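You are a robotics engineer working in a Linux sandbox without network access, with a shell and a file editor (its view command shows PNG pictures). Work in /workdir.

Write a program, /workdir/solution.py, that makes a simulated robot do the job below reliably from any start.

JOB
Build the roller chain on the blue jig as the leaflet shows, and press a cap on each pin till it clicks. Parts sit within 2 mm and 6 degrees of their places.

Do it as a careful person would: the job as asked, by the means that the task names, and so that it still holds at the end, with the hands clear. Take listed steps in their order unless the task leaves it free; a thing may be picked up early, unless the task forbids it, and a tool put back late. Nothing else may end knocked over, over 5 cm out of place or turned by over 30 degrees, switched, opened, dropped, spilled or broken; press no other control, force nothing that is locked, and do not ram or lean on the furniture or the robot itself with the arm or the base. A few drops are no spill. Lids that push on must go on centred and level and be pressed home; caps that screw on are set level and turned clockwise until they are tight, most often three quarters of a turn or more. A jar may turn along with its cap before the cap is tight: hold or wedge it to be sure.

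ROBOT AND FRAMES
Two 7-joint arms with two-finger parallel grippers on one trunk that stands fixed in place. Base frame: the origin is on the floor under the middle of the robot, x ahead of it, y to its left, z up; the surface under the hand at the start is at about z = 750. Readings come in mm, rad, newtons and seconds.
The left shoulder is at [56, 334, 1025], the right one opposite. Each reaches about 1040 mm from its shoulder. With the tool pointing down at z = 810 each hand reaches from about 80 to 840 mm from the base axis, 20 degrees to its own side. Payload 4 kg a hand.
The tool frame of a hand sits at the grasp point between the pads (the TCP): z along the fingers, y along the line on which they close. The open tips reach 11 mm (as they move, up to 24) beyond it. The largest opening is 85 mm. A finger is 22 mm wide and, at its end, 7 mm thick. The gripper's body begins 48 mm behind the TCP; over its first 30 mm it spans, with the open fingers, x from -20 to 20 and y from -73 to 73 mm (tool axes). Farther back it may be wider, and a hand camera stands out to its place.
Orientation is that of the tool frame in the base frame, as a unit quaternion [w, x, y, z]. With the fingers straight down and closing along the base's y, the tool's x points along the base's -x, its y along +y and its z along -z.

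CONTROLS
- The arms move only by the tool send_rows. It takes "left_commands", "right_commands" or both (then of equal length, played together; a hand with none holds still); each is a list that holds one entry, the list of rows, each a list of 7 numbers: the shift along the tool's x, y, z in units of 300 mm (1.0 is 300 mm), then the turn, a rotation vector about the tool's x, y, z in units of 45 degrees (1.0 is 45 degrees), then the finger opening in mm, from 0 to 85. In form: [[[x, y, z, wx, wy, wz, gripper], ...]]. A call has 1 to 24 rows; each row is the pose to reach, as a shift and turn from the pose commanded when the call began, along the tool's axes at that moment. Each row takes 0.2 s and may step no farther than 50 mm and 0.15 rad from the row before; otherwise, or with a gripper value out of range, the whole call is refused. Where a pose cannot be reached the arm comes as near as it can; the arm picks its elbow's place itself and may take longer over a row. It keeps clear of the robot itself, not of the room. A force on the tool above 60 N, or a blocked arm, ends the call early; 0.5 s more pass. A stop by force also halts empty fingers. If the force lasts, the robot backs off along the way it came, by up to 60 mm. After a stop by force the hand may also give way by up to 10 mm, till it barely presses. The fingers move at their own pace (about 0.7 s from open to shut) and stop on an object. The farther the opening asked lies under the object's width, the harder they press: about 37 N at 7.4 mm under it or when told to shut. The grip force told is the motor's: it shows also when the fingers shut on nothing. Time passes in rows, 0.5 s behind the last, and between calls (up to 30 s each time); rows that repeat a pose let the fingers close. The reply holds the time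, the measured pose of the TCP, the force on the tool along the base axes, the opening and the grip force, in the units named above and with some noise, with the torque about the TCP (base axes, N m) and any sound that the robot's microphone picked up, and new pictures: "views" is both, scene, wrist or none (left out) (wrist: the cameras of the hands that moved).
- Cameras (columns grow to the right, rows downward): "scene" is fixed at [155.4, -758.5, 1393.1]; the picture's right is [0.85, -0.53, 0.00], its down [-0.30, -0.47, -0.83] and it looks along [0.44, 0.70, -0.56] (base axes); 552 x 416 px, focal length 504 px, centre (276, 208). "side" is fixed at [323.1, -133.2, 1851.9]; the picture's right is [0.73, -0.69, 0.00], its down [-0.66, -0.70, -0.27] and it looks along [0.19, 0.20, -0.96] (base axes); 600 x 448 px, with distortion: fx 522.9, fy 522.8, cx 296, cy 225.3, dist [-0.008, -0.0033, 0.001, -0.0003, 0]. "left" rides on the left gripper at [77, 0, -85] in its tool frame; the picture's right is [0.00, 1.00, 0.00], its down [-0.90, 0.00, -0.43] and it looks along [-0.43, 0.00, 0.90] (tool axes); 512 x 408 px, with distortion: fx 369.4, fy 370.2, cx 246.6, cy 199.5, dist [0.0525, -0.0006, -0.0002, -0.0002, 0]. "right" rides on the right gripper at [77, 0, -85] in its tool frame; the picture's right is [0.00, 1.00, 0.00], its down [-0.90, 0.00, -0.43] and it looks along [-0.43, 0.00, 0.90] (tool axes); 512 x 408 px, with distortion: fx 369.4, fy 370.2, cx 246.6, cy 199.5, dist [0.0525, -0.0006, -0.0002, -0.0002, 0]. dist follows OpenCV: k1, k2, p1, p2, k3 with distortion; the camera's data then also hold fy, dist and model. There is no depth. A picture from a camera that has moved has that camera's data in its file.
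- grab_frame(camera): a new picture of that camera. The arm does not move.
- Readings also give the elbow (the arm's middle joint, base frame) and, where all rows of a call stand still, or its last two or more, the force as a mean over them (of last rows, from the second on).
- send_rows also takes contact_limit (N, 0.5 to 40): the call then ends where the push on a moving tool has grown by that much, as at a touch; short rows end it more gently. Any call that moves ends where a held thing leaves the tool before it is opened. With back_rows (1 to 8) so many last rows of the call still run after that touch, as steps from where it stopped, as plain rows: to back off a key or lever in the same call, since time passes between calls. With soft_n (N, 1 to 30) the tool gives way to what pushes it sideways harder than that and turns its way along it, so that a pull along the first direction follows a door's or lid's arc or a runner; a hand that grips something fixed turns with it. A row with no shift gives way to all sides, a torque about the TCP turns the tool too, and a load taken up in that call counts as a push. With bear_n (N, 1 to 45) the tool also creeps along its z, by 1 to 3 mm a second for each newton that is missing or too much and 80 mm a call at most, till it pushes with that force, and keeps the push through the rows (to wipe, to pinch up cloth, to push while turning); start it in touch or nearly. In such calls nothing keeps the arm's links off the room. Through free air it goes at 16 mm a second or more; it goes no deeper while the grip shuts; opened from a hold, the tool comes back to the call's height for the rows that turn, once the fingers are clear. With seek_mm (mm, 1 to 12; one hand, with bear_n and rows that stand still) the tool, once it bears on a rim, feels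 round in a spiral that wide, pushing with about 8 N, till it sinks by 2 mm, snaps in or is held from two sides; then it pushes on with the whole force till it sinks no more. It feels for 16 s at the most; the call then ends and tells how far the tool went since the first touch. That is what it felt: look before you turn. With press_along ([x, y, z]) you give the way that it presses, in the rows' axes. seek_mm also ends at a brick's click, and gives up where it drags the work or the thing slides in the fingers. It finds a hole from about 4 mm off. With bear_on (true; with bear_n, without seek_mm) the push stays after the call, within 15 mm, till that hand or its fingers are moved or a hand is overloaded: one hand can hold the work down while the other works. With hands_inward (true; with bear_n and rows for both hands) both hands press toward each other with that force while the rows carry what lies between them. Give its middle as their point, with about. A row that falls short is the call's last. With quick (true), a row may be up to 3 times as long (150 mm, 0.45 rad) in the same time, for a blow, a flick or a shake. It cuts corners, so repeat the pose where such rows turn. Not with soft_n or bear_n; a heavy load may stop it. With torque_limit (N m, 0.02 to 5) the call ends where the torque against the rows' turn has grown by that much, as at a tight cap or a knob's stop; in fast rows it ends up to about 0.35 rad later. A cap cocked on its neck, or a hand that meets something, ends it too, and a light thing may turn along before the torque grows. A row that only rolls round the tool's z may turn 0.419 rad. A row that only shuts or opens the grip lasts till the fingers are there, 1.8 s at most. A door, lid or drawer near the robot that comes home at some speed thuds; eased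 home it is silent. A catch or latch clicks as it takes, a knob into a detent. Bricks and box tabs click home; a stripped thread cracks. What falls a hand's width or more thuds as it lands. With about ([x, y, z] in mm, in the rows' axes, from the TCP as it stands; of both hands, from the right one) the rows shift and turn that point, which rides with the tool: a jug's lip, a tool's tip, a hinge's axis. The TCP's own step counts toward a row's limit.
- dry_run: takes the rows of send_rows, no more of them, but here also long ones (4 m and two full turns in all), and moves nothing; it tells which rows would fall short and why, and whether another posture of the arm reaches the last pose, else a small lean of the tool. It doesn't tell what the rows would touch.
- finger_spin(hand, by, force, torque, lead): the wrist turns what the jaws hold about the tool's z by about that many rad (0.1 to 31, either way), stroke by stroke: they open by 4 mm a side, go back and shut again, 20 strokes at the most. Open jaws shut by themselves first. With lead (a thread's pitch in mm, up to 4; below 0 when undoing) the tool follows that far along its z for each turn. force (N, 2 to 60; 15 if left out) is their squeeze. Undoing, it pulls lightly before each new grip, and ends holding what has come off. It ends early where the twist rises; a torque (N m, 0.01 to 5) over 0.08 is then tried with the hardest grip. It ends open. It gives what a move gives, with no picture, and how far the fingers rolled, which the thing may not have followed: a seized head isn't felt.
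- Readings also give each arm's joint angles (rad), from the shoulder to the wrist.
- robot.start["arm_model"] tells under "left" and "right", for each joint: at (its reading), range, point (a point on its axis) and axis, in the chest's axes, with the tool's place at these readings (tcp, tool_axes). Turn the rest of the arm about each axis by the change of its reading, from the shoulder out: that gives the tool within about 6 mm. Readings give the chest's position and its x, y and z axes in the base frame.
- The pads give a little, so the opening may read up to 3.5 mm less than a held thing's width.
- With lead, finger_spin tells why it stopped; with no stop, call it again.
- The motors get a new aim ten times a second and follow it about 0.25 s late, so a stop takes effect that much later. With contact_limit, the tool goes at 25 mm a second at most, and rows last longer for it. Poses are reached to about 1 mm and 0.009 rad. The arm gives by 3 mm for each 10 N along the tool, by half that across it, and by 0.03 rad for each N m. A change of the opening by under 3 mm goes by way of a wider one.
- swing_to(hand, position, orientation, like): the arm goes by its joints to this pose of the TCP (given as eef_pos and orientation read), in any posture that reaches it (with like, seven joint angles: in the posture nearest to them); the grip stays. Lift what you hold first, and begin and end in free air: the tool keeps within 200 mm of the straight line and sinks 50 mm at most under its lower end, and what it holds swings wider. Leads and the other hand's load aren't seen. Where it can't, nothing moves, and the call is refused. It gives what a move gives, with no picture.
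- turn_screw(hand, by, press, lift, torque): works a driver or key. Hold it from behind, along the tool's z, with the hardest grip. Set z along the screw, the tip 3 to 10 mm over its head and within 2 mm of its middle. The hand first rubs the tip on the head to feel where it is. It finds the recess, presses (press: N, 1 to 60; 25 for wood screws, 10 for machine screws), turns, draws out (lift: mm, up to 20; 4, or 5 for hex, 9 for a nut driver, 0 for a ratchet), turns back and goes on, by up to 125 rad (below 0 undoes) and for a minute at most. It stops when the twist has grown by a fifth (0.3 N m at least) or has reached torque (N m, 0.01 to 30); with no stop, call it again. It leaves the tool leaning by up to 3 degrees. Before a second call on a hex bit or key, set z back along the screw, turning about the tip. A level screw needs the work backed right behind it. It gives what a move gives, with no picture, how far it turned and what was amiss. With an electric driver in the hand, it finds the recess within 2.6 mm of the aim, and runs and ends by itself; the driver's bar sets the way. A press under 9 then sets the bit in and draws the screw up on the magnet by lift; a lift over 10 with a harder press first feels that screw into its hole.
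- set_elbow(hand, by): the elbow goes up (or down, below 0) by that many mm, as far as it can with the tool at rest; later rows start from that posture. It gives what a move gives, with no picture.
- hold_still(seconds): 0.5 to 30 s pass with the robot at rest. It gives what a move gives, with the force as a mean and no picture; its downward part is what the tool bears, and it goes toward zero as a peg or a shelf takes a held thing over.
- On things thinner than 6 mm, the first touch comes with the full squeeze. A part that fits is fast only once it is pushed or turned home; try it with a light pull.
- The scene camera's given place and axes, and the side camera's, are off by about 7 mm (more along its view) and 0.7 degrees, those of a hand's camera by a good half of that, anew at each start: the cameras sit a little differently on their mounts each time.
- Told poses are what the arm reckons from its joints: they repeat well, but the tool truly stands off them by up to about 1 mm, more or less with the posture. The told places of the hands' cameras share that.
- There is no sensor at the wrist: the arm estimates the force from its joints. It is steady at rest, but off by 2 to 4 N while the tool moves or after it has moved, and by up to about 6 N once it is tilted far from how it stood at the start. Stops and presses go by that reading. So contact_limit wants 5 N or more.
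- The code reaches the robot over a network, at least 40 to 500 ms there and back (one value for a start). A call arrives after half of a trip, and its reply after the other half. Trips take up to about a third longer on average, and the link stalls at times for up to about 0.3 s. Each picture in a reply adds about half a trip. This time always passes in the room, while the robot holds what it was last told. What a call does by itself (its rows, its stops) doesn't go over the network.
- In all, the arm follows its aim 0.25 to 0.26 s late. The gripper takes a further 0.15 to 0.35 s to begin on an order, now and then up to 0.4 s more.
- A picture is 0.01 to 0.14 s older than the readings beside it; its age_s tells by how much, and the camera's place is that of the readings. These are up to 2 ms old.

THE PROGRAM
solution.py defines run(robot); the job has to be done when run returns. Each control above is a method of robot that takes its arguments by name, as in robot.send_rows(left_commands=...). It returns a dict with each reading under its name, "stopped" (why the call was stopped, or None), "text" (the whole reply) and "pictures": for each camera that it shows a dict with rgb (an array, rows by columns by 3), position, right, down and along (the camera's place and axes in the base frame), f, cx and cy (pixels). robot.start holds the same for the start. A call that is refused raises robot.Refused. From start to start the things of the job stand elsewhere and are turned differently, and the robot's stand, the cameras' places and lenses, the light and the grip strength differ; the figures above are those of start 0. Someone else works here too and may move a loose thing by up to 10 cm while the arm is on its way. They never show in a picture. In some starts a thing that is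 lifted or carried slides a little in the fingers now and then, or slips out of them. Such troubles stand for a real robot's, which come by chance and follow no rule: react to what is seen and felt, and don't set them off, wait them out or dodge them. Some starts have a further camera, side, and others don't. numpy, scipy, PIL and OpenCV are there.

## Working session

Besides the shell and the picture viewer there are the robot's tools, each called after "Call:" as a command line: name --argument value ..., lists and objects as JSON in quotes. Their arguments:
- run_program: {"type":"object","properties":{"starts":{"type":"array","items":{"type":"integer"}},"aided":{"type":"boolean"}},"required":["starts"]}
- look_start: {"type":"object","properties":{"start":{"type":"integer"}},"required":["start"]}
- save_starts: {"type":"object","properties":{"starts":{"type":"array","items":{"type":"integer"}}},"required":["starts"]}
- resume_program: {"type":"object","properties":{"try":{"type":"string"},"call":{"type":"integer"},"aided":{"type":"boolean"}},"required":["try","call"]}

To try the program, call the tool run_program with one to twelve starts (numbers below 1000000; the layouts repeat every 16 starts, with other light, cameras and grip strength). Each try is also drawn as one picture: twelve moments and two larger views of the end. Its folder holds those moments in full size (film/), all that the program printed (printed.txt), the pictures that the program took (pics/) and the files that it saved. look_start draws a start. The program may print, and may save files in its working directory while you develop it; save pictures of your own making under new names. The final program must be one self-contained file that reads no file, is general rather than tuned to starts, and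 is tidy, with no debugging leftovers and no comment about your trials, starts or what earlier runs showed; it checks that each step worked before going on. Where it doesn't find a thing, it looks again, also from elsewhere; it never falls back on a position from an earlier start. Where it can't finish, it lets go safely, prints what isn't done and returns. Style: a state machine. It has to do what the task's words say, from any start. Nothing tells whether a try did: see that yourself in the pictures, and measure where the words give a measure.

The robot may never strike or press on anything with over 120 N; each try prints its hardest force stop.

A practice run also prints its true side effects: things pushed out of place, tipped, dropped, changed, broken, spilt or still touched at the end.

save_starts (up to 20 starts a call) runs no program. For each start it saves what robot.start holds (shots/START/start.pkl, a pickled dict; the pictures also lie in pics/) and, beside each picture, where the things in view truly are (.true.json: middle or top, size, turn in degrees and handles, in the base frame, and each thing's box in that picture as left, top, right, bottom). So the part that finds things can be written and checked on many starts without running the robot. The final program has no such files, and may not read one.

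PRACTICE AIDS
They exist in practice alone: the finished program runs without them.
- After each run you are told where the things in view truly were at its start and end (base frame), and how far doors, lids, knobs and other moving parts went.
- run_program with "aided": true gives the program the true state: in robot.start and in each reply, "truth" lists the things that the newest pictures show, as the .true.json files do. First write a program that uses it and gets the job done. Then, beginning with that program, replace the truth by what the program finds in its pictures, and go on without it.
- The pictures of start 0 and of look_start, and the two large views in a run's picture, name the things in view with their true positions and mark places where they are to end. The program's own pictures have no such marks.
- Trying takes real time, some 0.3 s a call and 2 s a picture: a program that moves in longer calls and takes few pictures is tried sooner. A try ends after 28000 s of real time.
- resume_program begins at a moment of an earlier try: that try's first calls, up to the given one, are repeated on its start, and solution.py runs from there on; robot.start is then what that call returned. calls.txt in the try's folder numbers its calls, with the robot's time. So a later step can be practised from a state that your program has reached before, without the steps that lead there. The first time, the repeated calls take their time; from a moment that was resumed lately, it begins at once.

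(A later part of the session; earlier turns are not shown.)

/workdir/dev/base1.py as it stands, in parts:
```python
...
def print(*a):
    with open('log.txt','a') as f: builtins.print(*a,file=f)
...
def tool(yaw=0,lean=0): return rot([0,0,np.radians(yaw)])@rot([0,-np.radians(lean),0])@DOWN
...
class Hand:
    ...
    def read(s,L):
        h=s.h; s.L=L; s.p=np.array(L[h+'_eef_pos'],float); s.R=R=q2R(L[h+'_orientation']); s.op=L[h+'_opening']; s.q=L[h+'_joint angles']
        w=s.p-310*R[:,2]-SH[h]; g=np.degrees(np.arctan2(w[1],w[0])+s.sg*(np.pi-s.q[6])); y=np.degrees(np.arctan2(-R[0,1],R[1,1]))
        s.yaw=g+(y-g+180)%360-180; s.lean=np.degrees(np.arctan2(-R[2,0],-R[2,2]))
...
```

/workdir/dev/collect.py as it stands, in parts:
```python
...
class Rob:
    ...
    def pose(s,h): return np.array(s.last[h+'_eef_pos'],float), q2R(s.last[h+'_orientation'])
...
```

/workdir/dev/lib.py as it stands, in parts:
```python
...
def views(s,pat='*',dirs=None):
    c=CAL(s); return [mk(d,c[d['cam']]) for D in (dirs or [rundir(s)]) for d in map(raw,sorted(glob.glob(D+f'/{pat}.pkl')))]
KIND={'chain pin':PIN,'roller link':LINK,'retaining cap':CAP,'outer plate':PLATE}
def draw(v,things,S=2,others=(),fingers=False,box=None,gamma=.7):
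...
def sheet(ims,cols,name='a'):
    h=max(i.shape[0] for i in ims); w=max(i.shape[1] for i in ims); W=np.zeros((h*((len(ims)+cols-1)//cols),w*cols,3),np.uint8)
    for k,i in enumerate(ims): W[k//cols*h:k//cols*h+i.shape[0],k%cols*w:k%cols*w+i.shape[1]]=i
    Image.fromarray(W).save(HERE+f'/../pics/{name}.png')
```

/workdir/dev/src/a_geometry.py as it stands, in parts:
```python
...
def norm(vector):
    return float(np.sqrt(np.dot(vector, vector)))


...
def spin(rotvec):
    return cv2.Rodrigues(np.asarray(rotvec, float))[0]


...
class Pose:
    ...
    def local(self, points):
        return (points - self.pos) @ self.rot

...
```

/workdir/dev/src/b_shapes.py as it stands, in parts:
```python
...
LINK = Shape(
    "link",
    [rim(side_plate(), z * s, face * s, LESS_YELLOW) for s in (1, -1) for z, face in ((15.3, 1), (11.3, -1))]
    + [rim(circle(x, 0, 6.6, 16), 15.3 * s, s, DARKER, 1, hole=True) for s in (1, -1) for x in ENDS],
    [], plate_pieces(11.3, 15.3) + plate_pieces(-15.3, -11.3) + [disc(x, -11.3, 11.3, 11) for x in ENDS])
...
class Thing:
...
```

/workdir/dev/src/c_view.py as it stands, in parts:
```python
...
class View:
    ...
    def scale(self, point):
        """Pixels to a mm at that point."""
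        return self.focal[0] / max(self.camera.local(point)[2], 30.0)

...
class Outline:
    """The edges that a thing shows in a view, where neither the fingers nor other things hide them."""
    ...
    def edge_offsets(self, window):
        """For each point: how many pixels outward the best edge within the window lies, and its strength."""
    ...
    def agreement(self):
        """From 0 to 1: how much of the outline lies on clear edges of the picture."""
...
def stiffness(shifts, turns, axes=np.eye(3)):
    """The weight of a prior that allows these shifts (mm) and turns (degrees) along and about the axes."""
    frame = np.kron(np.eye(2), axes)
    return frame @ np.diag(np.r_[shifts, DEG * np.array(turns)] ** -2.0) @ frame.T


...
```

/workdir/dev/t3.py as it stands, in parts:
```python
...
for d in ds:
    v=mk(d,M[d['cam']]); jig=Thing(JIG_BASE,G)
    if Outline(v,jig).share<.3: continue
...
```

```bash
cd /workdir/dev && python3 - <<'E'
p='src/b_shapes.py'; s=open(p).read()
a=s.index("JIG_BASE") if "JIG_BASE" in s else None
print(a)
E
cat >> lib.py <<'E'
def true_things(d):
    out=[]
    for t in d['truth'] or []:
        if t['name'] in KIND:
            sh=KIND[t['name']]; p=np.array(t['centre'],float); T=Thing(sh,Pose(p,spin(t['yaw']*DEG*Z))); T.tilt=t['tilt']; T.raw=t
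            if sh is LINK and not t['tilt'] and p[2]==765: T.pose.pos[2]=765.3
            out.append(T)
    return out
E
cat > t6.py <<'E'
from lib import *
from collections import defaultdict
G=defaultdict(list); ims=[]; PV=defaultdict(list)
for s in (0,1,3,5,6,7,8,9,13,15):
  for name in('pin','cap','plate','link'):
    for n,v in enumerate(views(s,'*_'+name)):
        T=[t for t in true_things(v.d) if t.shape.name==name]
        if not T: continue
        t=min(T,key=lambda t:norm(t.pose.pos[:2]-v.tool.pos[:2]))
        if t.tilt: continue
        p0=t.pose
        fit([v],[t],stiffness([2,2,.5],[.2,.2,2]),(5,4,3,2,2)); o=Outline(v,t); off,st=o.edge_offsets(3); L=t.pose.local(o.points); eye=t.pose.local(v.camera.pos)
        PV[name].append(np.r_[t.pose.pos-p0.pos,o.agreement()])
        if s==0 and n<2: ims.append(draw(v,[t],S=4 if name in('plate','link') else 7,box=380)[::2,::2] if 0 else draw(v,[t],S=2.2 if name in('plate','link') else 4,box=190))
        for p,f,k,ch in zip(L,off,st,o.changes):
            if k<2: continue
            if name in('pin','cap'): r=np.hypot(*p[:2]); g=(round(r,1),round(p[2],1) if abs(p[2])>(19.5 if name=='pin' else 4) else 0,bool(p[:2]@eye[:2]>0))
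            else:
                r=np.hypot(abs(p[0])-25,p[1]); near=bool((p[:2]-[25*np.sign(p[0]),0])@(eye[:2]-p[:2])>0)
                g=('hole',round(p[2],1),near) if r<8 else ('out',round(p[2],1),round(abs(p[0])/ (1 if abs(p[0])<24 else 100)))
            G[name,g].append((f/v.scale(t.pose.pos),k))
for k in sorted(G,key=str): a=np.array(G[k]); len(a)>15 and print(k,len(a),np.percentile(a[:,0],[25,50,75]),np.median(a[:,1]).round(1))
for k in PV: print(k,np.mean(PV[k],0),np.std(PV[k],0),np.min(PV[k],0)[3])
sheet(ims,4)
V=views(0,'0[01]*_left_fing')+views(0,'015*')+views(0,'000*')
sheet([draw(v,[],S=1.5,fingers=True,gamma=.45)[300:] for v in V],2,'b')
E
python3 t6.py
```

```text
None
('cap', (np.float64(2.7), np.float64(5.0), False)) 240 [0.16 0.22 0.31] 39.0
('cap', (np.float64(2.7), np.float64(5.0), True)) 240 [0.2  0.27 0.33] 43.3
('cap', (np.float64(9.4), np.float64(-5.0), True)) 512 [-0.17 -0.05  0.02] 13.0
('cap', (np.float64(9.4), np.float64(5.0), False)) 560 [-0.08 -0.02  0.02] 13.0
('cap', (np.float64(9.4), np.float64(5.0), True)) 560 [-0.12 -0.02  0.1 ] 21.1
('cap', (np.float64(9.5), 0, True)) 240 [-0.54 -0.33 -0.17] 12.3
('link', ('hole', np.float64(15.3), False)) 502 [-0.08  0.1   0.5 ] 36.9
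('link', ('hole', np.float64(15.3), True)) 455 [-0.26 -0.16 -0.02] 49.1
('link', ('out', np.float64(-11.3), 0)) 194 [0.34 0.53 0.67] 19.2
('link', ('out', np.float64(-15.3), 0)) 292 [-0.09  0.18  0.44] 20.0
('link', ('out', np.float64(-15.3), 19)) 55 [0.53 0.74 1.02] 14.3
('link', ('out', np.float64(-15.3), 22)) 55 [-0.04  0.16  0.29] 33.8
('link', ('out', np.float64(11.3), 0)) 289 [-0.29 -0.1   0.34] 29.4
('link', ('out', np.float64(11.3), 15)) 20 [0.41 0.51 0.6 ] 20.2
('link', ('out', np.float64(11.3), 19)) 58 [0.43 0.56 0.65] 20.7
('link', ('out', np.float64(11.3), 22)) 55 [0.03 0.19 0.26] 27.0
('link', ('out', np.float64(15.3), 0)) 589 [0.28 0.45 0.63] 24.4
('link', ('out', np.float64(15.3), 12)) 104 [0.61 0.78 0.99] 29.6
('link', ('out', np.float64(15.3), 15)) 96 [0.9  1.   1.09] 28.5
('link', ('out', np.float64(15.3), 19)) 60 [0.73 0.84 0.93] 23.5
('link', ('out', np.float64(15.3), 22)) 63 [0.49 0.61 0.72] 29.6
('link', ('out', np.float64(15.3), 3)) 110 [0.79 0.86 0.98] 40.9
('link', ('out', np.float64(15.3), 6)) 111 [0.73 0.83 0.98] 35.8
('link', ('out', np.float64(15.3), 9)) 103 [0.64 0.8  0.96] 33.7
('pin', (np.float64(2.7), np.float64(24.0), False)) 195 [0.07 0.22 0.45] 49.0
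('pin', (np.float64(2.7), np.float64(24.0), True)) 195 [0.11 0.25 0.37] 59.5
('pin', (np.float64(5.7), np.float64(23.7), False)) 348 [-0.39 -0.26 -0.15] 27.7
('pin', (np.float64(5.7), np.float64(23.7), True)) 350 [-0.65 -0.53 -0.27] 29.9
('pin', (np.float64(6.0), 0, True)) 480 [-0.35 -0.08  0.04] 8.0
('pin', (np.float64(9.0), np.float64(-20.0), False)) 230 [0.1  0.17 0.24] 12.8
('pin', (np.float64(9.0), np.float64(-20.0), True)) 41 [0.05 0.13 0.19] 14.8
('pin', (np.float64(9.0), np.float64(-21.0), True)) 420 [-0.13 -0.01  0.08] 13.4
('plate', ('hole', np.float64(2.0), True)) 633 [-0.62 -0.16  0.08] 13.2
('plate', ('out', np.float64(-2.0), 0)) 429 [-0.12  0.08  0.46] 11.2
('plate', ('out', np.float64(-2.0), 12)) 19 [0.77 0.82 0.98] 16.5
('plate', ('out', np.float64(-2.0), 15)) 39 [0.84 0.99 1.05] 10.2
('plate', ('out', np.float64(-2.0), 19)) 79 [0.62 0.75 0.95] 8.4
('plate', ('out', np.float64(-2.0), 22)) 80 [0.39 0.46 0.55] 10.6
('plate', ('out', np.float64(2.0), 0)) 747 [0.03 0.16 0.38] 17.5
('plate', ('out', np.float64(2.0), 12)) 140 [0.37 0.62 0.86] 6.2
('plate', ('out', np.float64(2.0), 15)) 106 [0.57 0.85 1.05] 8.3
('plate', ('out', np.float64(2.0), 19)) 80 [0.25 0.57 0.88] 10.9
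('plate', ('out', np.float64(2.0), 22)) 80 [0.23 0.61 0.88] 16.0
('plate', ('out', np.float64(2.0), 3)) 153 [0.52 0.74 0.9 ] 5.2
('plate', ('out', np.float64(2.0), 6)) 160 [0.5  0.7  0.89] 8.3
('plate', ('out', np.float64(2.0), 9)) 158 [0.53 0.74 0.91] 17.3
pin [-0.48  0.12 -0.16  0.67] [0.58 0.41 0.07 0.05] 0.513862704755747
cap [-0.55  0.1  -0.13  0.78] [0.63 0.66 0.08 0.05] 0.6199992111823435
plate [-0.3  -0.01  0.48  0.5 ] [0.44 0.63 0.21 0.04] 0.4019836865086048
link [-0.23  0.05  0.73  0.55] [0.56 0.53 0.26 0.05] 0.45320786899654314
```

View /workdir/pics/a.png

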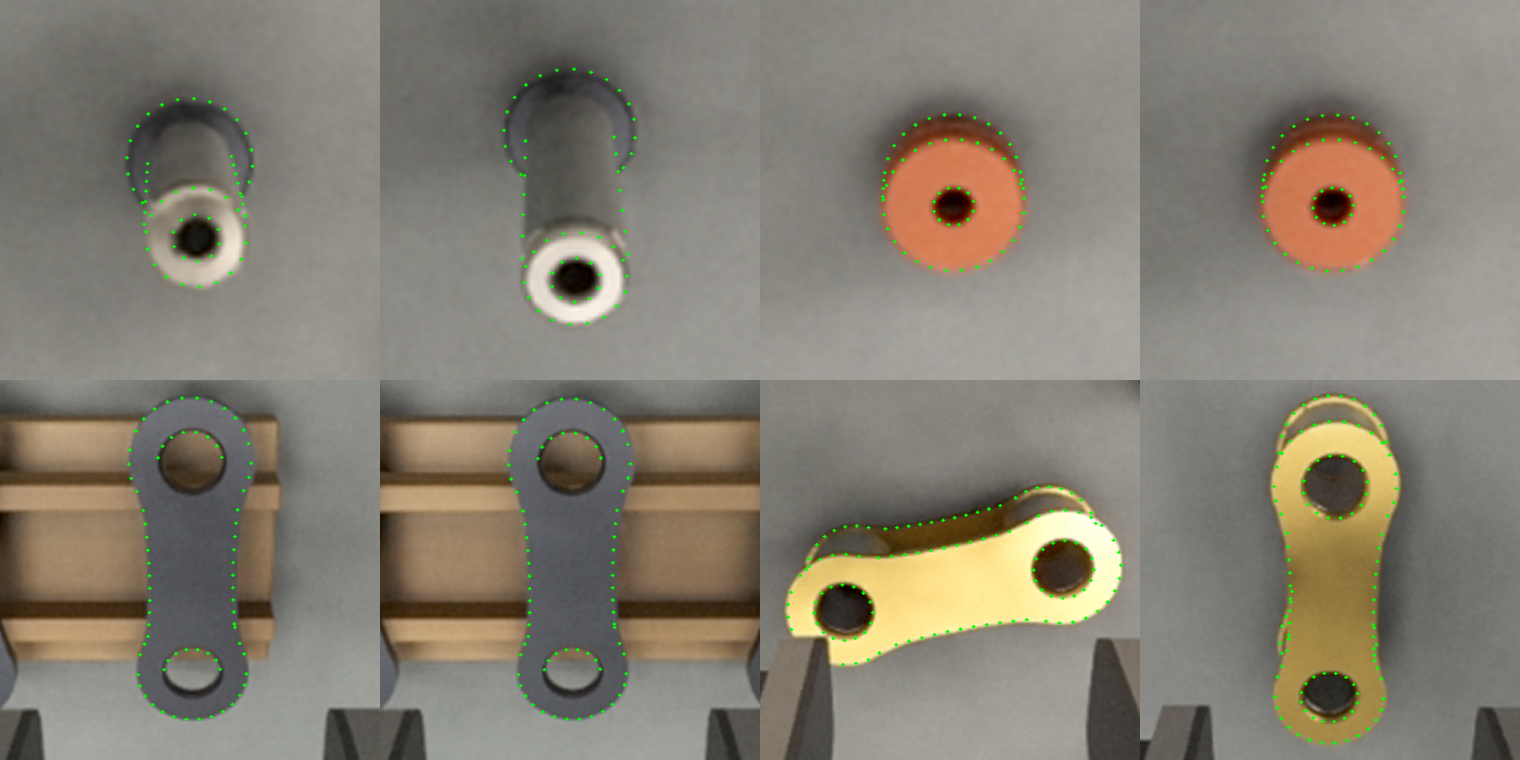

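View /workdir/pics/b.png

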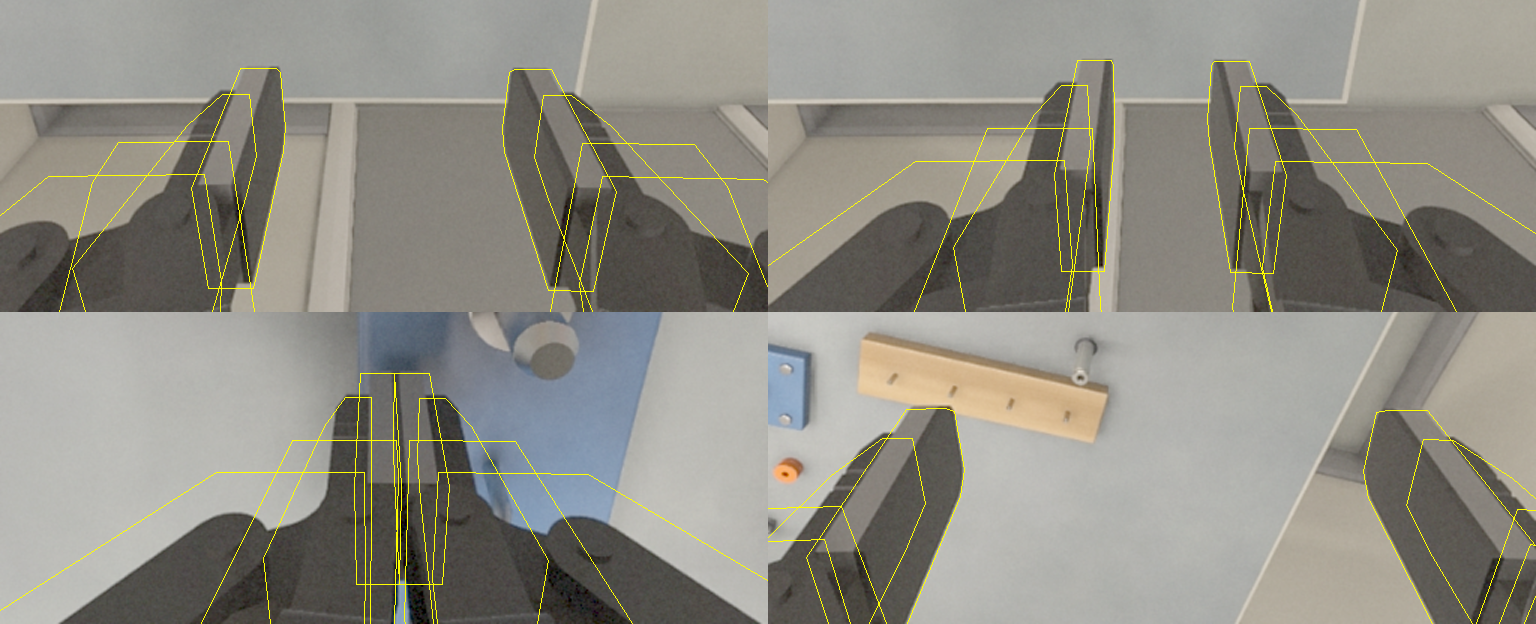

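```bash
cd /workdir; ls; ls dev dev/src; cat dev/src/a_geometry.py; cat dev/src/b_shapes.py
```

```text
dev
pics
runs
shots
solution.py
start0
tr.py
dev:
base0.py
base1.py
cal.pk
collect.py
corr0.npy
crop.py
e1.py
e2.py
lg.sh
lib.py
m1.py
m2.py
m3.py
m4.py
m5.py
m6.py
mont.py
src
t1.py
t2.py
t3.py
t4.py
t5.py
t6.py
t_cal.py
v0.py
v1.py

dev/src:
a_geometry.py
b_shapes.py
c_view.py
"""Builds the roller chain on the blue jig: pins, outer plates, roller links, outer plates, caps.

Lengths are in mm, angles in rad, and poses in the robot's base frame unless a name says otherwise.
"""
from functools import cached_property, lru_cache
from itertools import product

import cv2
import numpy as np
from scipy.optimize import least_squares
from scipy.spatial import ConvexHull
from scipy.spatial.transform import Rotation

# ---------------------------------------------------------------- geometry

X, Y, Z = np.eye(3)
DEG = np.pi / 180
FINGERS_DOWN = np.diag([-1.0, 1.0, -1.0])


def norm(vector):
    return float(np.sqrt(np.dot(vector, vector)))


def unit(vectors):
    return vectors / (np.linalg.norm(vectors, axis=-1, keepdims=True) + 1e-12)


def wrap(angle):
    return (angle + np.pi) % (2 * np.pi) - np.pi


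def spin(rotvec):
    return cv2.Rodrigues(np.asarray(rotvec, float))[0]


def rotvec_of(rot):
    return Rotation.from_matrix(rot).as_rotvec()


def tool_rot(yaw, lean=0.0, roll=0.0):
    """A tool that points down, leant about its closing axis; a lean below 0 raises the camera."""
    return spin(yaw * Z) @ spin(-lean * Y) @ spin(roll * X) @ FINGERS_DOWN


def tool_angles(rot):
    """Yaw, lean and roll, as tool_rot takes them."""
    m = rot @ FINGERS_DOWN
    return np.array([np.arctan2(m[1, 0], m[0, 0]), np.arcsin(np.clip(m[2, 0], -1, 1)),
                     np.arctan2(m[2, 1], m[2, 2])])


class Pose:
    def __init__(self, pos=(0, 0, 0), rot=np.eye(3)):
        self.pos, self.rot = np.array(pos, float), rot

    def __matmul__(self, other):
        return Pose(self.pos + self.rot @ other.pos, self.rot @ other.rot)

    def __call__(self, points):
        return np.asarray(points) @ self.rot.T + self.pos

    def local(self, points):
        return (points - self.pos) @ self.rot

    def inverse(self):
        return Pose(-self.pos @ self.rot, self.rot.T)

    def raised(self, height):
        return Pose(self.pos + height * Z, self.rot)

    def nudged(self, twist):
        """Shifted by the first three numbers and turned about its own origin by the last three."""
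        return Pose(self.pos + twist[:3], spin(twist[3:]) @ self.rot)

    def twist_from(self, other):
        return np.r_[self.pos - other.pos, rotvec_of(self.rot @ other.rot.T)]


class Solids:
    """A body made of convex pieces, each given by its corners."""

    def __init__(self, pieces):
        self.pieces = [np.array(piece, float) for piece in pieces]
        faces = [np.unique(ConvexHull(piece).equations.round(5), axis=0) for piece in self.pieces]
        most = max(map(len, faces))
        self.faces = np.array([np.resize(face, (most, 4)) for face in faces])
        self.corners = np.concatenate(self.pieces)
        self.radius = np.linalg.norm(self.corners, axis=1).max()

    def blocks(self, points, eye):
        """Which of the points the body hides from the eye."""
        normals, offsets = self.faces[..., :3], self.faces[..., 3:]
        at_point = normals @ points.T + offsets
        slope = (normals @ eye)[..., None] + offsets - at_point
        crossing = -at_point / np.where(abs(slope) < 1e-9, 1e-9, slope)
        enter = np.where(slope < 0, crossing, 0).max(1)
        leave = np.where(slope < 0, 1, crossing).min(1)
        return (np.maximum(enter, 0) < np.minimum(leave, 1)).any(0)


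def disc(x, low, high, radius):
    angles = np.arange(12) * np.pi / 6
    return [(x + radius * np.cos(a), radius * np.sin(a), z) for a in angles for z in (low, high)]


def box(xs, ys, zs):
    return list(product(xs, ys, zs))


# ---------------------------------------------------------------- what the parts look like

TABLE = 750.0
PITCH = 50.0
JIG_TOP, STAND_TOP, REST_TOP = TABLE + 12, TABLE + 14, TABLE + 18
SPIKE_HEIGHT, POST_HEIGHT = 20.0, 32.0


def circle(x, y, radius, count):
    angles = (np.arange(count) + 0.5) * 2 * np.pi / count
    outward = np.c_[np.cos(angles), np.sin(angles)]
    return [x, y] + radius * outward, outward


def line(start, end, count):
    """A straight stretch of an outline that runs anticlockwise."""
    along = np.subtract(end, start)
    points = start + np.outer((np.arange(count) + 0.5) / count, along)
    return points, np.tile(unit(np.array([along[1], -along[0]])), (count, 1))


def side_plate():
    """The outline of a chain plate: two round ends and a waist."""
    ends, outward = circle(PITCH / 2, 0, 12.5, 26)
    keep = outward[:, 0] > -0.5
    x = np.linspace(-15, 15, 11)
    waist = np.c_[x, 9.1 + 0.0035 * x ** 2], unit(np.c_[-0.007 * x, np.ones(len(x))])
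    half = np.r_[ends[keep], waist[0]], np.r_[outward[keep], waist[1]]
    return np.r_[half[0], -half[0]], np.r_[half[1], -half[1]]


# How red, green and blue change across an edge, going away from the material.
ANY, LIGHTER, DARKER, REDDER = (0, 0, 0), (1, 1, 1), (-1, -1, -1), (1, 0, 0)
LESS_ORANGE, LESS_YELLOW = (-1, 0.5, 0.5), (-0.5, -0.5, 1)


def rim(outline, z, face, change=ANY, crease=0.0, hole=False):
    """The edge where a wall meets a flat face that looks up (1) or down (-1).

    Its weight is 1 against the background, and crease where both surfaces show.
    """
    points, outward = outline
    count = len(points)
    return (np.c_[points, np.full(count, z)], np.c_[outward, np.zeros(count)] * (-1 if hole else 1),
            np.full(count, face), np.tile(change, (count, 1)), np.full(count, crease), np.full(count, hole))


class Shape:
    """A part: its rims, its round walls (x, from z, to z, radius, points a side) and its solid pieces."""

    def __init__(self, name, rims, tubes, pieces):
        self.name, self.tubes, self.solids = name, tubes, Solids(pieces)
        self.points, self.walls, self.faces, self.changes, self.creases, self.holes = map(np.concatenate, zip(*rims))
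        self.height = np.ptp(self.solids.corners[:, 2])

    def edges(self, eye):
        """The edges that show from eye: points, tangents, outward directions, colour changes and weights."""
        sight = eye - self.points
        face, wall = self.faces * sight[:, 2] > 0, (self.walls * sight).sum(1) > 0
        weights = np.where(face & wall, self.creases, np.where(self.holes, face, face | wall))
        lifted = self.faces[:, None] * Z
        parts = [(self.points, np.cross(Z, self.walls), np.where(face[:, None], self.walls, lifted),
                  self.changes * (self.holes | (face != wall))[:, None], weights,
                  self.points + 0.4 * (self.walls + lifted))]
        for x, low, high, radius, count in self.tubes:
            spread = np.arccos(min(1.0, radius / np.hypot(eye[0] - x, eye[1])))
            angles = np.arctan2(eye[1], eye[0] - x) + np.repeat([spread, -spread], count)
            outward = np.c_[np.cos(angles), np.sin(angles), 0 * angles]
            points = x * X + radius * outward + np.outer(np.tile(np.linspace(low, high, count), 2), Z)
            parts.append((points, 0 * points + Z, outward, 0 * points, np.ones(2 * count), points + 0.4 * outward))
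        *columns, probes = map(np.concatenate, zip(*parts))
        shown = np.flatnonzero(columns[4] > 0)
        shown = shown[~self.solids.blocks(probes[shown], eye)]
        return [column[shown] for column in columns]


def plate_pieces(low, high):
    return [disc(-PITCH / 2, low, high, 12.5), disc(PITCH / 2, low, high, 12.5),
            box((-PITCH / 2, PITCH / 2), (-9, 9), (low, high))]


ENDS = (-PITCH / 2, PITCH / 2)
SPIKES = PITCH * np.array([-1.5, -0.5, 0.5, 1.5])
POSTS = PITCH * np.array([-2.5, 2.5])
JIG_CORNERS = np.array([(164.8, -34.7), (164.8, 34.7), (-164.8, 34.7), (-164.8, -34.7)])

PIN = Shape(
    "pin",
    [rim(circle(0, 0, 5.7, 18), 23.7, 1, crease=0.5), rim(circle(0, 0, 2.7, 10), 24, 1, DARKER, 1, hole=True),
     rim(circle(0, 0, 9, 24), -20, 1, LIGHTER), rim(circle(0, 0, 9, 24), -21, -1, LIGHTER),
     rim(circle(0, 0, 5.7, 12), -23.7, -1)],
    [(0, -17, 19, 6, 7)],
    [disc(0, -24, 24, 5.9), disc(0, -21, -20, 9)])
CAP = Shape(
    "cap",
    [rim(circle(0, 0, 9.4, 28), 5 * s, s, LESS_ORANGE, 0.6) for s in (1, -1)]
    + [rim(circle(0, 0, 2.7, 12), 5, 1, DARKER, 1, hole=True), rim(circle(0, 0, 6.4, 16), -5, -1, DARKER, 1, hole=True)],
    [(0, -3, 3, 9.5, 3)],
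    [disc(0, -5, 5, 9.4)])
PLATE = Shape(
    "plate",
    [rim(side_plate(), 2 * s, s) for s in (1, -1)]
    + [rim(circle(x, 0, 6.6, 16), 2 * s, s, hole=True) for s in (1, -1) for x in ENDS],
    [], plate_pieces(-2, 2))
LINK = Shape(
    "link",
    [rim(side_plate(), z * s, face * s, LESS_YELLOW) for s in (1, -1) for z, face in ((15.3, 1), (11.3, -1))]
    + [rim(circle(x, 0, 6.6, 16), 15.3 * s, s, DARKER, 1, hole=True) for s in (1, -1) for x in ENDS],
    [], plate_pieces(11.3, 15.3) + plate_pieces(-15.3, -11.3) + [disc(x, -11.3, 11.3, 11) for x in ENDS])
JIG_OUTLINE = [line(JIG_CORNERS[k - 1], JIG_CORNERS[k], 14 if k % 2 else 56) for k in range(4)]
JIG = Shape(
    "jig",
    [rim(side, z, face, REDDER) for side in JIG_OUTLINE for z, face in ((-0.3, 1), (-10.8, -1))]
    + [rim(circle(x, 0, 10.9, 24), 9, 1, crease=1) for x in POSTS]
    + [rim(circle(x, y, 4.15, 8), 3.4, 1, crease=1) for x in (-153, 153) for y in (-24, 24)],
    [(x, 2, 14, 2.2, 5) for x in SPIKES],
    [box((-164.5, 164.5), (-34.5, 34.5), (-12, 0))] + [disc(x, 0, SPIKE_HEIGHT, 2.2) for x in SPIKES]
    + [disc(x, 0, z, radius) for x in POSTS for z, radius in ((9, 10.9), (POST_HEIGHT, 5.8))])


class Thing:
    def __init__(self, shape, pose):
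        self.shape, self.pose = shape, pose


# ---------------------------------------------------------------- what the gripper looks like

def tip_reach(opening):
    """How far the finger tips stand beyond the TCP: they swing on 57.5 mm links."""
    return np.sqrt(57.5 ** 2 - (opening / 2 - 5.7) ** 2) - 33


@lru_cache(maxsize=None)
def finger_solids(opening):
    """Both fingers in the tool frame: the pads, the links behind them and the knuckles."""
    inner, tip = opening / 2, tip_reach(opening)
    pad = box((-11, 11), (0, 7.5), (-38, -4)) + box((-7.5, 7.5), (0, 7.5), [0])
    follower = box((-8, 8), (5, 10.5), [-9]) + box((-9, 9), (5, 14), [-20]) + box((-9, 9), (5, 20), [-50])
    knuckle = box((-20, 20), (1, 17), (-38, -46)) + box((-20, 20), (6 - inner, 28 - inner), [-75 - tip])
    driver = box((-12, 12), (6, 30), (-36, -46)) + box((-12, 12), (20 - inner, 72 - inner), [-62 - tip])
    return Solids([(np.array(piece) + [0, inner, tip]) * [1, side, 1]
                   for piece in (pad, follower, knuckle, driver) for side in (1, -1)])
```

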